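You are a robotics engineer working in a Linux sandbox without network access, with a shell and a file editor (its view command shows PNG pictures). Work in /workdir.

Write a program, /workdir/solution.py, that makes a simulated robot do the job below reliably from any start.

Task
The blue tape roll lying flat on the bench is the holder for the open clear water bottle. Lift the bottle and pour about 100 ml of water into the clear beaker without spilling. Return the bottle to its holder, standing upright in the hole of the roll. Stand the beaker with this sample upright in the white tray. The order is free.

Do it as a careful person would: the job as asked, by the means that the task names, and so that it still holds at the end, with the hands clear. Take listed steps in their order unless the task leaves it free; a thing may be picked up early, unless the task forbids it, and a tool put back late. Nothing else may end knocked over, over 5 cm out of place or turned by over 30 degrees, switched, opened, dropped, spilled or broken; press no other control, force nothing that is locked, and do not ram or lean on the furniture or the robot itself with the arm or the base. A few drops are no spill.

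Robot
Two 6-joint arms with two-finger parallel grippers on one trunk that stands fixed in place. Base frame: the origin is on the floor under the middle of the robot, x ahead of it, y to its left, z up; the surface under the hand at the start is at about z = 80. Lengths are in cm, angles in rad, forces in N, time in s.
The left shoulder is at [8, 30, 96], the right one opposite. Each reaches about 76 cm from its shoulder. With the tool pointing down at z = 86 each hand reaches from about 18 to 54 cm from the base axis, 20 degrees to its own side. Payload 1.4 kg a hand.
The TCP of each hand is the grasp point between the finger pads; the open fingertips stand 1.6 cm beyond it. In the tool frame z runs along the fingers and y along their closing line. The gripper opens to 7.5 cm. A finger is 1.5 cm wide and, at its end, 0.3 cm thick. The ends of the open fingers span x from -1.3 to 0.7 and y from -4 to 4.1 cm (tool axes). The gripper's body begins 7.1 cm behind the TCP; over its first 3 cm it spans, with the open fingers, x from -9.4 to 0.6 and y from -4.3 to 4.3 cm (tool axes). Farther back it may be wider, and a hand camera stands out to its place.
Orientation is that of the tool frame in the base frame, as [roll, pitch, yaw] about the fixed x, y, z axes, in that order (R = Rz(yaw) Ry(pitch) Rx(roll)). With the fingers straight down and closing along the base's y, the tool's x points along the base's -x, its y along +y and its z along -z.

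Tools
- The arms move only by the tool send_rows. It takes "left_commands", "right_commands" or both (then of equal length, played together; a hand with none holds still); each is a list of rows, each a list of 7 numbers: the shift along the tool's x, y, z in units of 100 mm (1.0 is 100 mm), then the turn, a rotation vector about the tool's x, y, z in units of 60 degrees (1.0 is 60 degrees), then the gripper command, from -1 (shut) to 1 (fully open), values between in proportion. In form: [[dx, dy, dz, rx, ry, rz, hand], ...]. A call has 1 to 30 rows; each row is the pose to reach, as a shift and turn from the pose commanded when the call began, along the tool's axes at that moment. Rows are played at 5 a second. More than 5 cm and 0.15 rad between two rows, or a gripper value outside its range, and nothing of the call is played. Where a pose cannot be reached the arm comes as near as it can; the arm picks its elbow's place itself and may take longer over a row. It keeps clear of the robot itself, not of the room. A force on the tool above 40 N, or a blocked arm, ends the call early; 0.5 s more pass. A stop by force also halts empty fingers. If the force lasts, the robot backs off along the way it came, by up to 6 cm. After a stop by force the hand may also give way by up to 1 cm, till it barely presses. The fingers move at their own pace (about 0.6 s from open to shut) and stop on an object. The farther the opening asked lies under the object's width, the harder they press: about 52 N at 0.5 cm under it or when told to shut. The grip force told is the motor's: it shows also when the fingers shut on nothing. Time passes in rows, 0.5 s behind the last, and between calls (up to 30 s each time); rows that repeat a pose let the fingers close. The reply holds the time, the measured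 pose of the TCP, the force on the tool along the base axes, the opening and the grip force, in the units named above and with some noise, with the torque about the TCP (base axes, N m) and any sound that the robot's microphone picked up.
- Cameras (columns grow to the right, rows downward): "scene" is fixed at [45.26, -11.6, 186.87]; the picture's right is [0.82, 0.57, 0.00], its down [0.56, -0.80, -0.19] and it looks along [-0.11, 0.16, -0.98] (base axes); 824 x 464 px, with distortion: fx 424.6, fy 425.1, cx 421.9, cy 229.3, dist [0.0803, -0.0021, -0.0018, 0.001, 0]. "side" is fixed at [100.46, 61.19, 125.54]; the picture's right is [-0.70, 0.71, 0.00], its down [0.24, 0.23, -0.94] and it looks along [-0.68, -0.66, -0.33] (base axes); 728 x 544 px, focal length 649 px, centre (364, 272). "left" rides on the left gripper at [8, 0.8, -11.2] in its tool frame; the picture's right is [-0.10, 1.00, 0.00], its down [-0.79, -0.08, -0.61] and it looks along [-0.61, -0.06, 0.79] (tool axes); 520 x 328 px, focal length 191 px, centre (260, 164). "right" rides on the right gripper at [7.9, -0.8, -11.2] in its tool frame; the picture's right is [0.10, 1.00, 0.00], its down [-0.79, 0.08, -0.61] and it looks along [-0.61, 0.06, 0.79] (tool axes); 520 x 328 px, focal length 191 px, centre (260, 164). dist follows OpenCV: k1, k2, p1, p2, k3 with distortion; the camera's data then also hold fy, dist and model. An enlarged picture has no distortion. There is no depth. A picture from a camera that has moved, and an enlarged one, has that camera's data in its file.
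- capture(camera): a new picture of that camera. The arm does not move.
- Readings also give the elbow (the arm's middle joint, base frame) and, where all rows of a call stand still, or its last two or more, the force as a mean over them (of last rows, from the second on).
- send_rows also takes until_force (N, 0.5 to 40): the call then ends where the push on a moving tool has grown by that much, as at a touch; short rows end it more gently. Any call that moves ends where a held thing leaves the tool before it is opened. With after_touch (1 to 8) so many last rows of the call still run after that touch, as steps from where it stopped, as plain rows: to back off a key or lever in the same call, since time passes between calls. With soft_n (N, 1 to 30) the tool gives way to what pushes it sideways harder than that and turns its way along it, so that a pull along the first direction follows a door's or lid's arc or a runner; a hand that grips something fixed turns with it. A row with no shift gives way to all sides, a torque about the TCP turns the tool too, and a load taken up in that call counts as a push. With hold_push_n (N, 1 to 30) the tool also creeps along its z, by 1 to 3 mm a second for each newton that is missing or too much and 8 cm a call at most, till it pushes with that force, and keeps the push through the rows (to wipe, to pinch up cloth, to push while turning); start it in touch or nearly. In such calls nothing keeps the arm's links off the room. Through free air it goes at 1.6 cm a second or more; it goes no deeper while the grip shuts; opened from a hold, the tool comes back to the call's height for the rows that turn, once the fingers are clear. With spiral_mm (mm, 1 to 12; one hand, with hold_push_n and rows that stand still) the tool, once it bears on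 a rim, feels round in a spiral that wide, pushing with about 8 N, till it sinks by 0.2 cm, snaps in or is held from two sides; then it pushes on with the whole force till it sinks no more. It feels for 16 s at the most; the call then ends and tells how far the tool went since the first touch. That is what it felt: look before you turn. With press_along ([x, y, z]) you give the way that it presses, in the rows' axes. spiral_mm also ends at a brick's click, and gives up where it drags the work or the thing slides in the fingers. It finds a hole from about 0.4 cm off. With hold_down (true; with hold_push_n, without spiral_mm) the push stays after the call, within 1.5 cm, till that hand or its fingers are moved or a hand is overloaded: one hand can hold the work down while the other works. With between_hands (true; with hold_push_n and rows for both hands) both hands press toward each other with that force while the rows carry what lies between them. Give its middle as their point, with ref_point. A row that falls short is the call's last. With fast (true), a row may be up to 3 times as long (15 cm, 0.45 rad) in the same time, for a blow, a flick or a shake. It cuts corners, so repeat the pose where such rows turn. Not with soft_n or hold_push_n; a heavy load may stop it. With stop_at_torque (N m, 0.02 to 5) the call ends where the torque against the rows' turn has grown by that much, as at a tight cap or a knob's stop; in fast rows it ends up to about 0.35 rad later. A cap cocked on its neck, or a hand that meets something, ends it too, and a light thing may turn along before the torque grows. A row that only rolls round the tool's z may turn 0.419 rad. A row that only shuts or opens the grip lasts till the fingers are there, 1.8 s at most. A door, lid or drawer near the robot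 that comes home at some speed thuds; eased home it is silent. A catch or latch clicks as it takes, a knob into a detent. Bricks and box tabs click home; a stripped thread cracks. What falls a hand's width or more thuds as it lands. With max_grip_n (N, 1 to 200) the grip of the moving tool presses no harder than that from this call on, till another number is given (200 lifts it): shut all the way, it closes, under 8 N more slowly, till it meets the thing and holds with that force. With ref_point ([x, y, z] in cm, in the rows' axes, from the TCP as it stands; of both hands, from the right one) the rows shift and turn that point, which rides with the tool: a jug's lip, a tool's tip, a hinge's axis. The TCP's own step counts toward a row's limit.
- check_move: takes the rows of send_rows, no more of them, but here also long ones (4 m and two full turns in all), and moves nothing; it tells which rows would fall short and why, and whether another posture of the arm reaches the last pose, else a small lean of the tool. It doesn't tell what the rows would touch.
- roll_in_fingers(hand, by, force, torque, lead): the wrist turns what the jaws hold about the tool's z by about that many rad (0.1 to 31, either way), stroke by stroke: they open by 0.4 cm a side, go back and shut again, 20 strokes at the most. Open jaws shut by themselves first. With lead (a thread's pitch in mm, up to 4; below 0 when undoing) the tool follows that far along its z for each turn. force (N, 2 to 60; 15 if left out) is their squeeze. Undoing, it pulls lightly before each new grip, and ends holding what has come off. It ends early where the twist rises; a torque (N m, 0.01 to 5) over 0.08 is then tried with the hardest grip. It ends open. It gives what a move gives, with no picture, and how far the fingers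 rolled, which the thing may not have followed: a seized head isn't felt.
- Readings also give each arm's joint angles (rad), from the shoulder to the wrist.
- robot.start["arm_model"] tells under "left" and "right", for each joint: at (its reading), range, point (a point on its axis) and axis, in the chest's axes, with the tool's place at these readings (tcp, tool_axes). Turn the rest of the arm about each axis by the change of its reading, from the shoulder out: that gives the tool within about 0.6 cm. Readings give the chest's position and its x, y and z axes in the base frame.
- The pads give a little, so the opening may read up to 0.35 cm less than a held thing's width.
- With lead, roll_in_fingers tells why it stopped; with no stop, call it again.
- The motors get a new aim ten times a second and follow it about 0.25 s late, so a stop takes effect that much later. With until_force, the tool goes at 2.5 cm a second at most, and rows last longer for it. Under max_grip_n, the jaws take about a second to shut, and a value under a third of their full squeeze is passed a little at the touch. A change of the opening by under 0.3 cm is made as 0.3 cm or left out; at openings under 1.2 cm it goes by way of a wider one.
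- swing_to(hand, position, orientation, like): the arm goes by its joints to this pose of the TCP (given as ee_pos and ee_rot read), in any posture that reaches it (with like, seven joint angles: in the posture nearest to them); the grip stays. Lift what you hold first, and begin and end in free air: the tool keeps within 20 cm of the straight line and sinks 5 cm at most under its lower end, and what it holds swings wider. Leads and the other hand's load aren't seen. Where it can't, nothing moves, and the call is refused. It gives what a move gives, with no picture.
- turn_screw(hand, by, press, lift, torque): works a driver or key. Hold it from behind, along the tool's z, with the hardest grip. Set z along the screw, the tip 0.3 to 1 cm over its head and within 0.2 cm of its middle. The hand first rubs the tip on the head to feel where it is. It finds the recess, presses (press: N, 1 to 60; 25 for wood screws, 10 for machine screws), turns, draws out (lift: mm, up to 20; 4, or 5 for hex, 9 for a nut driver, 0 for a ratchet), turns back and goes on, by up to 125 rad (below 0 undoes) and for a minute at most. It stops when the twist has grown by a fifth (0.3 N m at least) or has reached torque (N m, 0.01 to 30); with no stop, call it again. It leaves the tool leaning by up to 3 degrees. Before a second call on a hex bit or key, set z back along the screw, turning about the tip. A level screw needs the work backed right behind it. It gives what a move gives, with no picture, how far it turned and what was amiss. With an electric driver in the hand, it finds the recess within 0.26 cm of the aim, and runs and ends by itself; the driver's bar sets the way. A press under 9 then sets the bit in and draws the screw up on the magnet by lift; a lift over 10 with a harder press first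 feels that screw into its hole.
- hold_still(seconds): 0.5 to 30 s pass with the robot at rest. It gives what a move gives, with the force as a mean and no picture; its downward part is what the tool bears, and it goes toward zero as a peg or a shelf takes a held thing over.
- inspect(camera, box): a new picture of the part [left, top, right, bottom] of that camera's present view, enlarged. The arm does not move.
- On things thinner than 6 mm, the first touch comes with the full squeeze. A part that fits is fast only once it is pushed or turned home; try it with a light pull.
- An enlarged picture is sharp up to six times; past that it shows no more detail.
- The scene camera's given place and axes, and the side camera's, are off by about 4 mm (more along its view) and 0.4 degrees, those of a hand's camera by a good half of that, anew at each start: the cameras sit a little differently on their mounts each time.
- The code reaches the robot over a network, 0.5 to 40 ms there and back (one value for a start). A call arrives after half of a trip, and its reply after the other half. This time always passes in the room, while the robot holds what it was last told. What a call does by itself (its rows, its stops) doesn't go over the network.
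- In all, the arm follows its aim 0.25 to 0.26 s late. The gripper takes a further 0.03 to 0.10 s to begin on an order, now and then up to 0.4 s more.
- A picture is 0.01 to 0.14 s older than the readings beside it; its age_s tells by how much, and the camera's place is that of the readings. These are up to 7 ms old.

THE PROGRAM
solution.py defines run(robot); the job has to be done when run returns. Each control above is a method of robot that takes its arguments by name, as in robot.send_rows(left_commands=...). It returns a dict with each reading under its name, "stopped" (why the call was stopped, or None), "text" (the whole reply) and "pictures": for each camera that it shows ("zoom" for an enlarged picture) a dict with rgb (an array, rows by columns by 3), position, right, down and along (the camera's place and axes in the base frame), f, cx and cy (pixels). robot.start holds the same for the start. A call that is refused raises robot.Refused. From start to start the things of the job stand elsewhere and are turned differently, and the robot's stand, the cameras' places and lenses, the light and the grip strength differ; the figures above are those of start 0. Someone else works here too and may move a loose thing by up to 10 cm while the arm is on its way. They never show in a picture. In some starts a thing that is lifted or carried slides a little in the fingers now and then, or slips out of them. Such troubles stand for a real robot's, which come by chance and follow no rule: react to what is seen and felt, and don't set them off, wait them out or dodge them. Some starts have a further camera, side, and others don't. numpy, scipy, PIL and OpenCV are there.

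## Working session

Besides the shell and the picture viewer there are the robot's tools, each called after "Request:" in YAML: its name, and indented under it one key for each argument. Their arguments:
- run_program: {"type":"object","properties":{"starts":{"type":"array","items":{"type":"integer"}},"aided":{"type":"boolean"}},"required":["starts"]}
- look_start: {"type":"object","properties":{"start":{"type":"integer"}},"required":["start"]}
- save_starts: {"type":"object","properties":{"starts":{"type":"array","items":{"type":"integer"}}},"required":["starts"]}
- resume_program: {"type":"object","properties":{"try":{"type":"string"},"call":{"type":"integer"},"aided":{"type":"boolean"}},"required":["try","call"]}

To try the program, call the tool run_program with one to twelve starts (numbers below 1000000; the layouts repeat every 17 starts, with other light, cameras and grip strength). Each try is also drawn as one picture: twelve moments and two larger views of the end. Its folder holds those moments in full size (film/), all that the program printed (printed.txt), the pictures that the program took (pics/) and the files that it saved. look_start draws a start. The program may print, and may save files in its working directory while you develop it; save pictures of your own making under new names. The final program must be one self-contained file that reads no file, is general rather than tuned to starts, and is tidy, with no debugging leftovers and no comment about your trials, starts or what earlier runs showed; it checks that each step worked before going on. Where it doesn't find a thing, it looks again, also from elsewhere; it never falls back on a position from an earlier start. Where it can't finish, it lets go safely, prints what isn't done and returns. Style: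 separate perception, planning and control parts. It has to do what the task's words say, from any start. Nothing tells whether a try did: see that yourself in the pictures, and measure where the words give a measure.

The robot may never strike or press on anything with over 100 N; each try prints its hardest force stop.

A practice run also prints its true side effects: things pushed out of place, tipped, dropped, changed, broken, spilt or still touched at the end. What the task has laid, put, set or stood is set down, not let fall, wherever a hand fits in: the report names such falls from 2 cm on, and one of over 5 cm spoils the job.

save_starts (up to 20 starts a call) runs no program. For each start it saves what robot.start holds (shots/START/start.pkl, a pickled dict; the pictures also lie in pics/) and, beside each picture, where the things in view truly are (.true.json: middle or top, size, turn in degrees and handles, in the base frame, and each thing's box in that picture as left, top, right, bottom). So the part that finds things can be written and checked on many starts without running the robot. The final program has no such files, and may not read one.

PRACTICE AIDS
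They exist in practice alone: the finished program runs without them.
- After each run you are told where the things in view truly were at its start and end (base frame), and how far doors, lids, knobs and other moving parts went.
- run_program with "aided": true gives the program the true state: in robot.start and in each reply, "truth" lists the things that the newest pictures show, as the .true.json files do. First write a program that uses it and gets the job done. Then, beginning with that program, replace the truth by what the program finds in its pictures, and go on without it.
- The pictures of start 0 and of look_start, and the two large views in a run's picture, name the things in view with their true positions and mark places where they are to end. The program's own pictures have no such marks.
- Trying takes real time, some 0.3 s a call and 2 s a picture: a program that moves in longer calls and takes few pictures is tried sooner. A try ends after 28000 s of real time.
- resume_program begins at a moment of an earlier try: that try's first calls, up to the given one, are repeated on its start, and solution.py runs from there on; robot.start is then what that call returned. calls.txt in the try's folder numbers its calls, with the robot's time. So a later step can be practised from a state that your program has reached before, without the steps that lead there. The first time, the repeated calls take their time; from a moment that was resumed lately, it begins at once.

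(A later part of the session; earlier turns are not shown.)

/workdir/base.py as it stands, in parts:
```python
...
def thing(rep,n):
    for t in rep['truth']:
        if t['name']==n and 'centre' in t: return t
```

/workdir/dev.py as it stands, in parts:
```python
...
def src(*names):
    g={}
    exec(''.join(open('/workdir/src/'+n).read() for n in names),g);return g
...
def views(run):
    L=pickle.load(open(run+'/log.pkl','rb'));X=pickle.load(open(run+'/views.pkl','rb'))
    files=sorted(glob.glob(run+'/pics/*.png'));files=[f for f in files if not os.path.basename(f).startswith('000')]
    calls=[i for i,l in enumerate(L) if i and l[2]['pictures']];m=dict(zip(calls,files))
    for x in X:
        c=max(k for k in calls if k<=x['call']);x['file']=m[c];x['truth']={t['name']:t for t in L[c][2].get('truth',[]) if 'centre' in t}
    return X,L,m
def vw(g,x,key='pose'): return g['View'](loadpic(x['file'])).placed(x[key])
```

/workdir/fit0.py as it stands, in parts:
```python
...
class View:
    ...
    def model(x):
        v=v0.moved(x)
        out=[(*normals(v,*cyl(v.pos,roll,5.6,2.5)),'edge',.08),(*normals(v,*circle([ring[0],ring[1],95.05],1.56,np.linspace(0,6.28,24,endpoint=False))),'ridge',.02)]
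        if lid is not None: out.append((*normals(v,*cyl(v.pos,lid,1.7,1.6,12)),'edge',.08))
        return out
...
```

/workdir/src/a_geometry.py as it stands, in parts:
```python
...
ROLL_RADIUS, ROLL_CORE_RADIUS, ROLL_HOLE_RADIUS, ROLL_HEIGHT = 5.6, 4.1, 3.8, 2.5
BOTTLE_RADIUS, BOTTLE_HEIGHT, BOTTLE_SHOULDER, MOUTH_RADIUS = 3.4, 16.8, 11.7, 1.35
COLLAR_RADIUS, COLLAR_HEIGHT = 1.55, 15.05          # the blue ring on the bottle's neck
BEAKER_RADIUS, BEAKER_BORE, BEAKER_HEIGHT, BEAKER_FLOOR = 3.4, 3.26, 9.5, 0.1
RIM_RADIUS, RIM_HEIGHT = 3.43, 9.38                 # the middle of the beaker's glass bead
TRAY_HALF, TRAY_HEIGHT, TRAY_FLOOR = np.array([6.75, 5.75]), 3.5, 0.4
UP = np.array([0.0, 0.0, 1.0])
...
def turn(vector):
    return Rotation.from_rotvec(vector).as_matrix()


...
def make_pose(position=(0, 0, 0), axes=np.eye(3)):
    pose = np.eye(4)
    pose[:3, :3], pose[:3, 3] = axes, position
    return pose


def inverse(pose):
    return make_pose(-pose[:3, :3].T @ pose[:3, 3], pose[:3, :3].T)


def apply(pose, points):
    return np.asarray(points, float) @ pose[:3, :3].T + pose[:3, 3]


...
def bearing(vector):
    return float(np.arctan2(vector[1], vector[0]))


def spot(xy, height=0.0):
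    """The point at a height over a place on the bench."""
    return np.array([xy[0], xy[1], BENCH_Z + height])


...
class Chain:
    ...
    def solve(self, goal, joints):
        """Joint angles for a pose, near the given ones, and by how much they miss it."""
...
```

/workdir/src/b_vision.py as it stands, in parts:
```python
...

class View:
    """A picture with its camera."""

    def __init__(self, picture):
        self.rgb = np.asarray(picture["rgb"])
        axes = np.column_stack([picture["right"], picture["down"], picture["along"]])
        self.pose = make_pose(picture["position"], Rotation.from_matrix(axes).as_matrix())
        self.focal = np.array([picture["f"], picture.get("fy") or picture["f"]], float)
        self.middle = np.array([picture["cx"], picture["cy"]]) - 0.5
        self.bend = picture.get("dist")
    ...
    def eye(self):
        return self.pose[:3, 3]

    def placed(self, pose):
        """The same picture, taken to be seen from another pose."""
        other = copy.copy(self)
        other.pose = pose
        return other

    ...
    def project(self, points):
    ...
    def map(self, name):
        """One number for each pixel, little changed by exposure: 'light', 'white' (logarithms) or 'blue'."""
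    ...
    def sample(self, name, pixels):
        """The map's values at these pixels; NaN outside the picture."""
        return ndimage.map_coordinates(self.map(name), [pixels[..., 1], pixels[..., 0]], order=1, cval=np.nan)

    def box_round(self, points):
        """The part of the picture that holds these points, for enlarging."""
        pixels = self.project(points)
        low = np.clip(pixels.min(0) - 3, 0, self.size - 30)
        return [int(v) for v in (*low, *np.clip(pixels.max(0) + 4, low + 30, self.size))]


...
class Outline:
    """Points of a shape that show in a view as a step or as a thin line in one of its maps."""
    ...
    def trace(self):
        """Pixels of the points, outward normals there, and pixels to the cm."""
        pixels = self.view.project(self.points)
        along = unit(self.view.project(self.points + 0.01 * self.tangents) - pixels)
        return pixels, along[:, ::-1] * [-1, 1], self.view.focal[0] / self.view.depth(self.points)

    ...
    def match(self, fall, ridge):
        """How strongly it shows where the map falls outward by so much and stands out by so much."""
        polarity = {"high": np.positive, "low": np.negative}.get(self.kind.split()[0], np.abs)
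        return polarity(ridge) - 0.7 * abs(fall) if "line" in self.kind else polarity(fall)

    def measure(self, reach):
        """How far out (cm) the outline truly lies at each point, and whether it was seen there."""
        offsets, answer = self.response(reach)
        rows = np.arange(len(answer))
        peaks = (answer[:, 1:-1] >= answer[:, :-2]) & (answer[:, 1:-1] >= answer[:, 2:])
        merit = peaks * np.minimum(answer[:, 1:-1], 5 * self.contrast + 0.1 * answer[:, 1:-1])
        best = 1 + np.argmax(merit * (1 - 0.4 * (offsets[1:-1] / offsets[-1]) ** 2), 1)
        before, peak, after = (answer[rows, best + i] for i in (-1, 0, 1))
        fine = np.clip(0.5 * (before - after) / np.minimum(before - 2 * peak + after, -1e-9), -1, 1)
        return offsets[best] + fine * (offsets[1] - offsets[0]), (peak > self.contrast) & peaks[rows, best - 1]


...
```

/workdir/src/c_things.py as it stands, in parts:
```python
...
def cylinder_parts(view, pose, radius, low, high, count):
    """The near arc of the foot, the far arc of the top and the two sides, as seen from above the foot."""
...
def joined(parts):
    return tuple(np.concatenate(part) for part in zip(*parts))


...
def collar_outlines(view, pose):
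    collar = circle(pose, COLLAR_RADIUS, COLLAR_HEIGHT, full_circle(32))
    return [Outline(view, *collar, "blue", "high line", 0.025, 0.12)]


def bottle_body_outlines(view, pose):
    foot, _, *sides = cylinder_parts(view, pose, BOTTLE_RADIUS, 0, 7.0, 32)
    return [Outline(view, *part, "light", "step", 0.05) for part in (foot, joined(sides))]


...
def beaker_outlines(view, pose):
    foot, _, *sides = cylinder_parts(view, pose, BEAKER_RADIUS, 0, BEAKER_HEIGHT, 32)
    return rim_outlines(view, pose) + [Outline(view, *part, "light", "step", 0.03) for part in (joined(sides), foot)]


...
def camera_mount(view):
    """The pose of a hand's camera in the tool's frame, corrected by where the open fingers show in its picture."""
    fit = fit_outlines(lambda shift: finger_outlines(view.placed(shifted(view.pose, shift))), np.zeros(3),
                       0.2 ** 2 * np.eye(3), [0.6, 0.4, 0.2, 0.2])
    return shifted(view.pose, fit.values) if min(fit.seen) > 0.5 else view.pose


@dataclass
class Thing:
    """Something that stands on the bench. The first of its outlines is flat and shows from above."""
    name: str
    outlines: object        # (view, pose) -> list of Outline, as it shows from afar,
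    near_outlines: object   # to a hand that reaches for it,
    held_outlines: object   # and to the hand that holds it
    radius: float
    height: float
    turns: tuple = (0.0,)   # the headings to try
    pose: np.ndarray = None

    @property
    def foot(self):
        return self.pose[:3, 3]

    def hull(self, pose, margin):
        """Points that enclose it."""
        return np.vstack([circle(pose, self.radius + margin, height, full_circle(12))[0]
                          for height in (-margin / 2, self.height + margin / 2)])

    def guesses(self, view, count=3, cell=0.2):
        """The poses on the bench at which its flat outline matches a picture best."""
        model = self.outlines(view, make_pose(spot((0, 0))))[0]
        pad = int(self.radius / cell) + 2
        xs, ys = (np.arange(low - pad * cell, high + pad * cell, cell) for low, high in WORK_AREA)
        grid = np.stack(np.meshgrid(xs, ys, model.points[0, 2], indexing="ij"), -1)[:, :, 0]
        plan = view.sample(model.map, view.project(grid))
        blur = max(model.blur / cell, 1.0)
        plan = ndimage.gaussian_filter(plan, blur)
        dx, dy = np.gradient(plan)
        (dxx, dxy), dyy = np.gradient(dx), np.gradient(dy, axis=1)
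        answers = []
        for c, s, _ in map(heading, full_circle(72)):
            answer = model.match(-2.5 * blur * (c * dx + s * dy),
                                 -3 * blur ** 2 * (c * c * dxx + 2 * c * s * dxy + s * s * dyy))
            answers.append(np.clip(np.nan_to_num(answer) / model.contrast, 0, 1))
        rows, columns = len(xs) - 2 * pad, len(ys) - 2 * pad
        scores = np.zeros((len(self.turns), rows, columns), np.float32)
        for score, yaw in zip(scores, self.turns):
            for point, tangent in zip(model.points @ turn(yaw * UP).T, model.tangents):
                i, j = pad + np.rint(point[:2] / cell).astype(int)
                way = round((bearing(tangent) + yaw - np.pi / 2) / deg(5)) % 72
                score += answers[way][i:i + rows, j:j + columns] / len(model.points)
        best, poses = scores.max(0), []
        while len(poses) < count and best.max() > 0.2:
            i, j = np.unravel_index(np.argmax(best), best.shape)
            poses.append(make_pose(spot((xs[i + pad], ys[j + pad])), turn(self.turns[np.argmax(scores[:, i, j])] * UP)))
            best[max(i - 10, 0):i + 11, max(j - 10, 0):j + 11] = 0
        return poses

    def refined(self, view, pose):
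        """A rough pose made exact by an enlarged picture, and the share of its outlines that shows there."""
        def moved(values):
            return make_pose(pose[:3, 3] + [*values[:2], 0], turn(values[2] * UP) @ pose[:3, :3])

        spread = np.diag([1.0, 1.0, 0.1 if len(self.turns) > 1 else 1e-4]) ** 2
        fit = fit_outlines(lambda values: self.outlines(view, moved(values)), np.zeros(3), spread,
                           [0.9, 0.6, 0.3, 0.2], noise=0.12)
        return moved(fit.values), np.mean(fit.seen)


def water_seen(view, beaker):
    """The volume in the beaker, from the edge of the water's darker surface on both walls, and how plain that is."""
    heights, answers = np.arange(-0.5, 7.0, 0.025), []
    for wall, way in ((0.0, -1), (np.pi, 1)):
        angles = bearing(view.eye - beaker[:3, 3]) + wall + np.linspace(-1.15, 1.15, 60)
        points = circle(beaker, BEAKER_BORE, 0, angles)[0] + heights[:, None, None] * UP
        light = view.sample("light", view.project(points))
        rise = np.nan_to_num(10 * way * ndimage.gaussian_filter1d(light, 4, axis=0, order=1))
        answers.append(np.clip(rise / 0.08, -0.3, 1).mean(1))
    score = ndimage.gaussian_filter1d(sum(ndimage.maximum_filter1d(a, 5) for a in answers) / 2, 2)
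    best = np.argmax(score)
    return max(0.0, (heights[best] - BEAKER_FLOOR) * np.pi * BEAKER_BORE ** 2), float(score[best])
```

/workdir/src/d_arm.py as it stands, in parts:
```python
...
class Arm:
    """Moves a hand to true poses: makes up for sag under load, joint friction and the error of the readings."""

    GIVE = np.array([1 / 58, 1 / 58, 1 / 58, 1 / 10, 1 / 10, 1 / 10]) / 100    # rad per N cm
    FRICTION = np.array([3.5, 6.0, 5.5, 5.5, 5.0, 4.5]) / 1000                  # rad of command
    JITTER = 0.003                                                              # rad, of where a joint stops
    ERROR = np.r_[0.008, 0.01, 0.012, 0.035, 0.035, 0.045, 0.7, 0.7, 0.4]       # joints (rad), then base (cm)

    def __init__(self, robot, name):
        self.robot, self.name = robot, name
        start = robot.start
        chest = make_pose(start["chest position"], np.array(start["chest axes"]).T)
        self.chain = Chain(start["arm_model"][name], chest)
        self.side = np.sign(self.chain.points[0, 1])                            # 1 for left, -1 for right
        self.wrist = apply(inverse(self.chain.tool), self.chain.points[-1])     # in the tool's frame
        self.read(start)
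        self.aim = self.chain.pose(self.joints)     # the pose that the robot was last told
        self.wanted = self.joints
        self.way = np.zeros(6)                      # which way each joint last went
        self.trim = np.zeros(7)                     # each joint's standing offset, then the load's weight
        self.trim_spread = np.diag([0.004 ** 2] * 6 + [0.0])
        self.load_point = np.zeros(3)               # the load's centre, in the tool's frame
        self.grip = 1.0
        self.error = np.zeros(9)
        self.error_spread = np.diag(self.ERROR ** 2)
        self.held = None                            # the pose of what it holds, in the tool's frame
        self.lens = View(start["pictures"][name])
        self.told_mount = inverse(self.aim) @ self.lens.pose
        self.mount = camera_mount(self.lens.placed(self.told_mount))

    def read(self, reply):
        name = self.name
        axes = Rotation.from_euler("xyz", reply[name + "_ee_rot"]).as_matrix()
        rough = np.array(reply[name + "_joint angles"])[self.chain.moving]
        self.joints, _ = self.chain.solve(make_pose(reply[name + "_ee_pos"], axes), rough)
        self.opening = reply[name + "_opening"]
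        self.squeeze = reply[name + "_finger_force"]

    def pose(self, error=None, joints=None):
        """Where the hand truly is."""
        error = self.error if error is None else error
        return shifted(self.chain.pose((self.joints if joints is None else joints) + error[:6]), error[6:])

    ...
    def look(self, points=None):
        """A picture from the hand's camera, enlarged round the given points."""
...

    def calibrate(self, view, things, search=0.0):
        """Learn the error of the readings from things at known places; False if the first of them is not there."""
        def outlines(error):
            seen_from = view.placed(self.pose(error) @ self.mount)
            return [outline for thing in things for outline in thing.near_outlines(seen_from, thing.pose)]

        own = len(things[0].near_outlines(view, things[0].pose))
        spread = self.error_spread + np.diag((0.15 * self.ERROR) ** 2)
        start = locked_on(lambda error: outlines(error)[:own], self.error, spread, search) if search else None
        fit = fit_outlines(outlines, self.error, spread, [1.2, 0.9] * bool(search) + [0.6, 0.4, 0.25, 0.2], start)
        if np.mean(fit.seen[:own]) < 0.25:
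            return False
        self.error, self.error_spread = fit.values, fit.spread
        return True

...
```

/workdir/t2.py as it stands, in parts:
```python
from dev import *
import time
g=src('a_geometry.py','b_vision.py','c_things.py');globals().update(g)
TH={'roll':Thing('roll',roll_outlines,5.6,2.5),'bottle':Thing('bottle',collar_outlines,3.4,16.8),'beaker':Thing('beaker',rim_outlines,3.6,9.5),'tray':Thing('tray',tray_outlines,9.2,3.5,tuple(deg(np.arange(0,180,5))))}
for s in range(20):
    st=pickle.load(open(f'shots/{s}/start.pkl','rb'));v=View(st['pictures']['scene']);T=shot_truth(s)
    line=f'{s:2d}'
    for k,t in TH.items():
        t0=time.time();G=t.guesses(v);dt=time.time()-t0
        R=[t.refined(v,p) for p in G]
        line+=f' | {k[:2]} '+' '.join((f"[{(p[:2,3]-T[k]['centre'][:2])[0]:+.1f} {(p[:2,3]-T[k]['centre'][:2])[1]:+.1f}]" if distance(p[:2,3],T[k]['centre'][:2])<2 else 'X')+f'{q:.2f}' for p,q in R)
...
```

View /workdir/v/a.png

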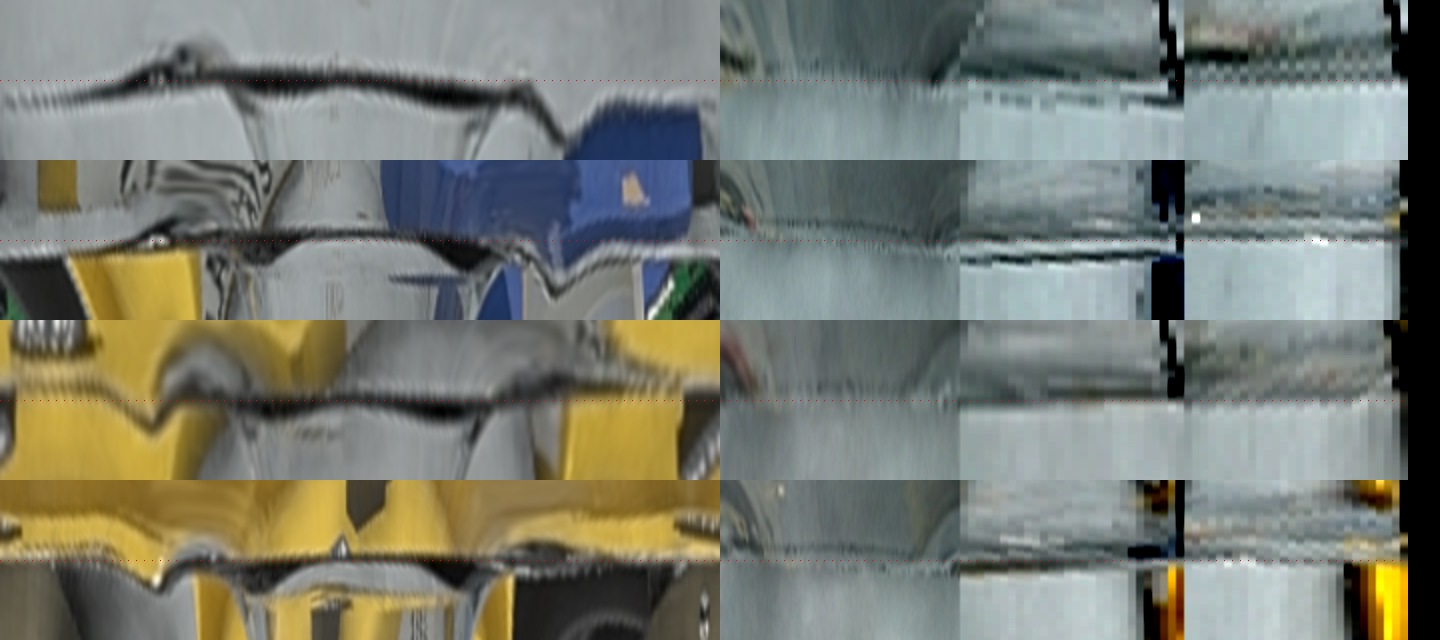

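```bash
cd /workdir && python3 - <<'E'
s=open('src/a_geometry.py').read()
s=s.replace("3.43, 9.38 ","3.43, 9.45 ").replace("9.5, 0.1\n","9.5, 0.12\n").replace("# the middle of the beaker's glass bead","# the dark line of the beaker's glass bead")
open('src/a_geometry.py','w').write(s)

s=open('src/b_vision.py').read()
i=s.index('@dataclass\nclass Fit:')
s=s[:i]+'''@dataclass
class Fit:
    values: np.ndarray
    spread: np.ndarray      # covariance
    seen: list              # for each outline, the share of its points in the picture that lie on it


def fit_outlines(outlines, prior, spread, reach, start=None):
    """Adjust the parameters of outlines(values), from a Gaussian prior, in searches that narrow from reach (cm)."""
    values = np.array(prior if start is None else start, float)
    stiffness = np.linalg.inv(spread)
    for reach in np.geomspace(reach, 0.2, 5):
        now = outlines(values)
        pixels, normals, scale = (np.concatenate(part) for part in zip(*(o.trace() for o in now)))
        offset, seen = (np.concatenate(part) for part in zip(*(o.measure(reach) for o in now)))
        noise = np.concatenate([np.full(len(o.points), 0.05 + 0.7 * o.blur) for o in now])
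        slope = np.column_stack([((all_pixels(outlines(values + 1e-4 * e)) - pixels) * normals).sum(1) / scale / 1e-4
                                 for e in np.eye(len(values))])
        step, miss = np.zeros(len(values)), offset
        for tolerance in np.geomspace(reach, reach / 5, 8):
            weight = seen / (1 + (miss / np.maximum(tolerance, 0.7 * noise)) ** 2) ** 2 / noise ** 2
            firmness = slope.T @ (slope * weight[:, None]) + stiffness
            step = np.linalg.solve(firmness, slope.T @ (weight * offset) + stiffness @ (prior - values))
            miss = offset - slope @ step
        values = values + step
    good = np.split(seen & (abs(miss) < noise), np.cumsum([len(o.points) for o in now])[:-1])
    shares = [g.sum() / max(o.view.shows(o.points).sum(), len(g) / 3) for g, o in zip(good, now)]
    return Fit(values, np.linalg.inv(firmness), shares)


def all_pixels(outlines):
    return np.concatenate([outline.view.project(outline.points) for outline in outlines])


def best_shifts(outlines, reach, count):
    """The shifts in the picture (pixels) that lay the outlines best on it, within so many cm at the shapes."""
    cell = 0.1 * np.median(outlines[0].trace()[2])
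    grid = np.arange(-round(10 * reach), round(10 * reach) + 1) * cell
    shifts = np.stack(np.meshgrid(grid, grid), -1).reshape(-1, 2)
    score = np.zeros(len(shifts))
    for outline in outlines:
        _, normals, scale = outline.trace()
        size = outline.view.size
        for pixel, normal, pixels_per_cm in zip(all_pixels([outline]), normals, scale):
            pass
    return shifts
'''
# the shift search samples the picture itself, so that far shifts are judged at the right places
i=s.index('def best_shifts')
s=s[:i]+'''def best_shifts(outlines, reach, count):
    """The shifts in the picture (pixels) that lay the outlines best on it, within so many cm at the shapes."""
    view, cell = outlines[0].view, max(1, int(0.1 * np.median(outlines[0].trace()[2])))
    half = int(reach * np.median(outlines[0].trace()[2]) / cell) + 1
    score = np.zeros((2 * half + 1,) * 2)
    for outline in outlines:
        pixels, normals, scale = outline.trace()
        answers = outline.answers(view.map(outline.map)[::cell, ::cell].T, outline.blur * np.median(scale) / cell)
        answers = np.pad(answers, ((0, 0), (2 * half, 2 * half), (2 * half, 2 * half)))
        for (i, j), normal in zip(np.rint(pixels / cell).astype(int) + half, normals):
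            patch = answers[way_index(normal), max(i, 0):i + 2 * half + 1, max(j, 0):j + 2 * half + 1]
            score += patch if patch.shape == score.shape else 0
    return [cell * (np.array(peak) - half) for peak in peaks(score, count, 6)]


def way_index(direction):
    return round(bearing(direction) * WAYS / (2 * np.pi)) % WAYS


def peaks(score, count, apart):
    """The cells with the highest values, each so many cells from the others."""
    score, found = score.copy(), []
    for _ in range(count):
        i, j = np.unravel_index(np.argmax(score), score.shape)
        score[max(i - apart, 0):i + apart + 1, max(j - apart, 0):j + apart + 1] = -1
        found.append((i, j))
    return found


def fit_widely(outlines, prior, spread, reach, leading=1):
    """Fit outlines that may lie far from the prior: start from the shifts that suit the leading ones best."""
    def centre(values):
        return all_pixels(outlines(values)[:leading]).mean(0)

    fits = [fit_outlines(outlines, prior, spread, min(reach, 0.8))]
    for shift in best_shifts(outlines(prior)[:leading], reach, 3) if reach > 0.8 else ():
        start, goal = np.array(prior, float), centre(prior) + shift
        for _ in range(3):
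            slope = np.column_stack([(centre(start + 1e-4 * e) - centre(start)) / 1e-4 for e in np.eye(len(start))])
            start += spread @ slope.T @ np.linalg.solve(slope @ spread @ slope.T, goal - centre(start))
        fits.append(fit_outlines(outlines, prior, spread, np.clip(reach / 5, 0.5, 1.2), start))
    return max(fits, key=lambda fit: sum(fit.seen) + sum(fit.seen[:leading]))
'''
s=s.replace('''    def box_round(self''','''    def shows(self, points):
        pixels = self.project(points)
        return ((pixels > 0) & (pixels < self.size - 1)).all(-1)

    def box_round(self''')
s=s.replace('''    def measure(self, reach):''','''    def answers(self, plane, blur):
        """How well it fits (0 to 1) at each cell of a plane of map values, for each of the ways its normal may point."""
        blur = max(blur, 1.0)
        dx, dy = np.gradient(ndimage.gaussian_filter(plane, blur))
        (dxx, dxy), dyy = np.gradient(dx), np.gradient(dy, axis=1)
        answers = [self.match(-2.5 * blur * (c * dx + s * dy), -3 * blur ** 2 * (c * c * dxx + 2 * c * s * dxy + s * s * dyy))
                   for c, s, _ in map(heading, np.arange(WAYS) * 2 * np.pi / WAYS)]
        return np.clip(np.nan_to_num(answers) / (1.5 * self.contrast), 0, 1).astype(np.float32)

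    def measure(self, reach):''')
s=s.replace("        peaks = (answer","        tops = (answer").replace("merit = peaks *","merit = tops *").replace("& peaks[rows","& tops[rows")
s=s.replace('''class View:
''','''WAYS = 36       # directions that a search tells apart


class View:
''')
open('src/b_vision.py','w').write(s)

s=open('src/c_things.py').read()
i=s.index('        plan = view.sample(model.map');j=s.index('    def refined')
s=s[:i]+'''        answers = model.answers(view.sample(model.map, view.project(grid)), model.blur / cell)
        rows, columns = len(xs) - 2 * pad, len(ys) - 2 * pad
        scores = np.zeros((len(self.turns), rows, columns), np.float32)
        for score, spin in zip(scores, turn(np.outer(self.turns, UP))):
            for point, normal in zip(model.points @ spin.T, np.cross(model.tangents, UP) @ spin.T):
                i, j = pad + np.rint(point[:2] / cell).astype(int)
                score += answers[way_index(normal), i:i + rows, j:j + columns]
        return [make_pose(spot((xs[i + pad], ys[j + pad])), turn(self.turns[np.argmax(scores[:, i, j])] * UP))
                for i, j in peaks(scores.max(0), count, 10)]

'''+s[j:]
s=s.replace('''np.zeros(3), spread,
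                           [0.9, 0.6, 0.3, 0.2], noise=0.12)''','np.zeros(3), spread, 0.9)')
s=s.replace("0.2 ** 2 * np.eye(3), [0.6, 0.4, 0.2, 0.2])","0.2 ** 2 * np.eye(3), 0.6)")
s=s.replace('''[Outline(view, *part, "light", "step", 0.03) for part in (joined(sides), foot)]''','''[Outline(view, *part, "light", "low inside", 0.025, 0.07)
                                       for part in (joined(sides), foot)]''')
s=s.replace('''def bottle_body_outlines(''','''def standing_bottle_outlines(view, pose):
    sides = joined(cylinder_parts(view, pose, BOTTLE_RADIUS, ROLL_HEIGHT + 0.5, BOTTLE_SHOULDER, 2)[2:])
    return collar_outlines(view, pose) + [Outline(view, *sides, "light", "step", 0.05)]


def held_bottle_outlines(''')
s=s.replace("np.arange(-0.5, 7.0, 0.025)","np.arange(-0.5, 5.2, 0.025)")
open('src/c_things.py','w').write(s)

s=open('src/d_arm.py').read()
s=s.replace("ERROR = np.r_[0.008, 0.01, 0.012, 0.035, 0.035, 0.045, 0.7, 0.7, 0.4] ","ERROR = np.r_[0.008, 0.01, 0.012, 0.05, 0.045, 0.06, 0.7, 0.7, 0.4]   ")
s=s.replace('''        self.error_spread = np.diag(self.ERROR ** 2)
''','''        self.error_spread = np.diag(self.ERROR ** 2)
        self.calibrated_at = self.joints
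''')
i=s.index('    def calibrate')
s=s[:i]+'''    def calibrate(self, thing, *others):
        """Learn the error of the readings from things at known places; False if the first of them is not there."""
        drift = 0.12 + 0.2 * min(1.0, abs(self.joints - self.calibrated_at).max())
        spread = self.error_spread + np.diag((drift * self.ERROR) ** 2)
        slope = np.column_stack([(apply(inverse(self.pose(self.error + 1e-4 * e)), thing.foot)
                                  - apply(inverse(self.pose()), thing.foot)) / 1e-4 for e in np.eye(9)])
        reach = float(np.clip(3 * np.sqrt(np.linalg.eigvalsh(slope @ spread @ slope.T)[-1]), 0.6, 9.0))
        view = self.look(thing.hull(thing.pose, reach))

        def outlines(error):
            seen_from = view.placed(self.pose(error) @ self.mount)
            return [outline for t in (thing, *others) for outline in t.near_outlines(seen_from, t.pose)]

        fit = fit_widely(outlines, self.error, spread, reach, len(thing.outlines(view, thing.pose)))
        if np.mean(fit.seen[:len(thing.near_outlines(view, thing.pose))]) < 0.3:
            return False
        self.error, self.error_spread, self.calibrated_at = fit.values, fit.spread, self.joints
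        return True

    def review_hold(self, thing):
        """See how the thing now sits in the fingers."""
        view = self.look(thing.hull(self.pose() @ self.held, 1.0, top=8.0))

        def slid(values):
            return make_pose(values[:3], turn(values[3:])) @ self.held

        fit = fit_outlines(lambda values: thing.held_outlines(view, self.pose() @ slid(values)), np.zeros(6),
                           np.diag([0.5, 0.1, 0.3, 0.015, 0.05, 0.015]) ** 2, 0.8)
        if np.mean(fit.seen) > 0.35:
            self.held = slid(fit.values)
'''
open('src/d_arm.py','w').write(s)
s=open('src/c_things.py').read()
s=s.replace('''    def hull(self, pose, margin):
        """Points that enclose it."""''','''    def hull(self, pose, margin, top=np.inf):
        """Points that enclose it, or its part below a height."""''').replace("(-margin / 2, self.height + margin / 2)])","(-margin / 2, min(top, self.height) + margin / 2)])")
open('src/c_things.py','w').write(s)
E
sed -i "s/Thing('roll',roll_outlines,/Thing('roll',roll_outlines,0,0,/;s/collar_outlines,3.4/collar_outlines,0,0,3.4/;s/rim_outlines,3.6/rim_outlines,0,0,3.6/;s/tray_outlines,9.2/tray_outlines,0,0,9.2/" t2.py; python3 t2.py | cut -c1-150 | head -8
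cat > t8.py <<'E'
from dev import *
import time
g=src('a_geometry.py','b_vision.py','c_things.py');globals().update(g)
for run in('010_start1','011_start2','011_start8'):
    X,L,m=views('runs/'+run)
    for x in X:
        if x['tag']=='cal' and x['call'] in(10,12,13):
            v=vw(g,x);K=x['things']['beaker'];t0=time.time()
            def W(x): return v.placed(make_pose(v.eye+x[:3],turn(x[3:])@v.pose[:3,:3]))
            f=fit_widely(lambda x:beaker_outlines(W(x),K),np.zeros(6),np.diag([1,1,1,.05,.05,.05])**2,9)
            print(run,x['call'],f.values[:3],np.degrees(f.values[3:]),np.array(f.seen),round(time.time()-t0,2))
E
python3 t8.py
```

```text
 0 | ro [-0.1 -0.3]0.47 X0.08 X0.08 | bo [+0.1 -0.3]0.69 X0.19 X0.28 | be [-0.3 -0.4]0.77 X0.19 X0.28 | tr [+0.1 -0.3]0.64 X0.43 X0.45 0.3s
 1 | ro [+0.1 +0.1]0.63 X0.07 X0.09 | bo [+0.2 +0.2]0.88 X0.12 X0.09 | be [+0.1 +0.2]0.94 X0.27 X0.23 | tr [+0.2 +0.1]0.70 X0.50 X0.52 0.2s
 2 | ro [+0.5 +0.1]0.54 X0.07 X0.06 | bo [+0.3 +0.2]0.81 X0.19 X0.22 | be [+0.4 -0.0]0.70 X0.23 X0.33 | tr [+0.5 -0.2]0.79 X0.44 X0.48 0.2s
 3 | ro [+0.0 +0.2]0.61 X0.08 X0.10 | bo [-0.0 +0.2]1.00 X0.09 X0.09 | be [-0.2 +0.0]0.80 X0.25 X0.22 | tr [-0.0 +0.1]0.95 X0.48 X0.45 0.2s
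 4 | ro [+0.6 +0.3]0.62 X0.07 X0.09 | bo [+0.6 +0.2]0.97 X0.09 X0.09 | be [+0.5 +0.4]0.95 X0.20 X0.25 | tr [+0.5 +0.3]0.82 X0.50 X0.52 0.2s
 5 | ro [+0.2 -0.0]0.61 X0.10 X0.09 | bo [+0.2 -0.2]0.72 X0.09 X0.12 | be [+0.0 +0.1]0.92 X0.31 X0.22 | tr [+0.0 -0.2]1.00 X0.50 X0.48 0.2s
 6 | ro [-0.9 -0.6]0.54 X0.08 X0.09 | bo [-0.7 -0.5]0.75 X0.16 X0.25 | be [-0.9 -0.4]0.81 X0.45 X0.25 | tr X0.39 X0.39 [+0.4 -1.5]0.52 0.3s
 7 | ro [-0.8 +0.2]0.64 X0.07 X0.09 | bo [-0.8 +0.3]0.69 X0.09 X0.28 | be [-0.7 +0.2]0.70 X0.42 X0.16 | tr [-0.8 +0.0]0.84 X0.30 X0.27 0.2s
010_start1 10 [ 0.31 -0.03  0.51] [4.18 1.8  0.55] [0.62 0.95 0.88] 0.37
010_start1 12 [ 0.91 -0.53  0.33] [0.75 2.2  0.4 ] [0.52 0.86 0.91] 0.16
010_start1 13 [ 0.75 -0.5   0.43] [0.57 1.88 0.23] [0.5  0.84 0.84] 0.12
011_start2 10 [ 0.42 -0.6   0.6 ] [-2.01 -1.9  -0.61] [0.7  0.84 0.88] 0.2
011_start2 12 [ 0.46 -0.03  1.15] [-3.58  1.04  0.94] [0.48 0.89 0.84] 0.26
011_start2 13 [ 0.45 -0.03  1.08] [-3.61  0.64  0.93] [0.48 0.89 0.61] 0.13
011_start8 10 [ 0.17 -0.06  0.31] [2.12 3.66 0.12] [0.64 0.93 0.72] 0.23
011_start8 12 [ 0.12 -0.08  0.27] [ 0.69  0.48 -0.01] [0.77 0.82 0.81] 0.23
011_start8 13 [ 0.4  -0.33  0.33] [ 1.24  0.56 -0.19] [0.75 0.86 0.81] 0.15
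```

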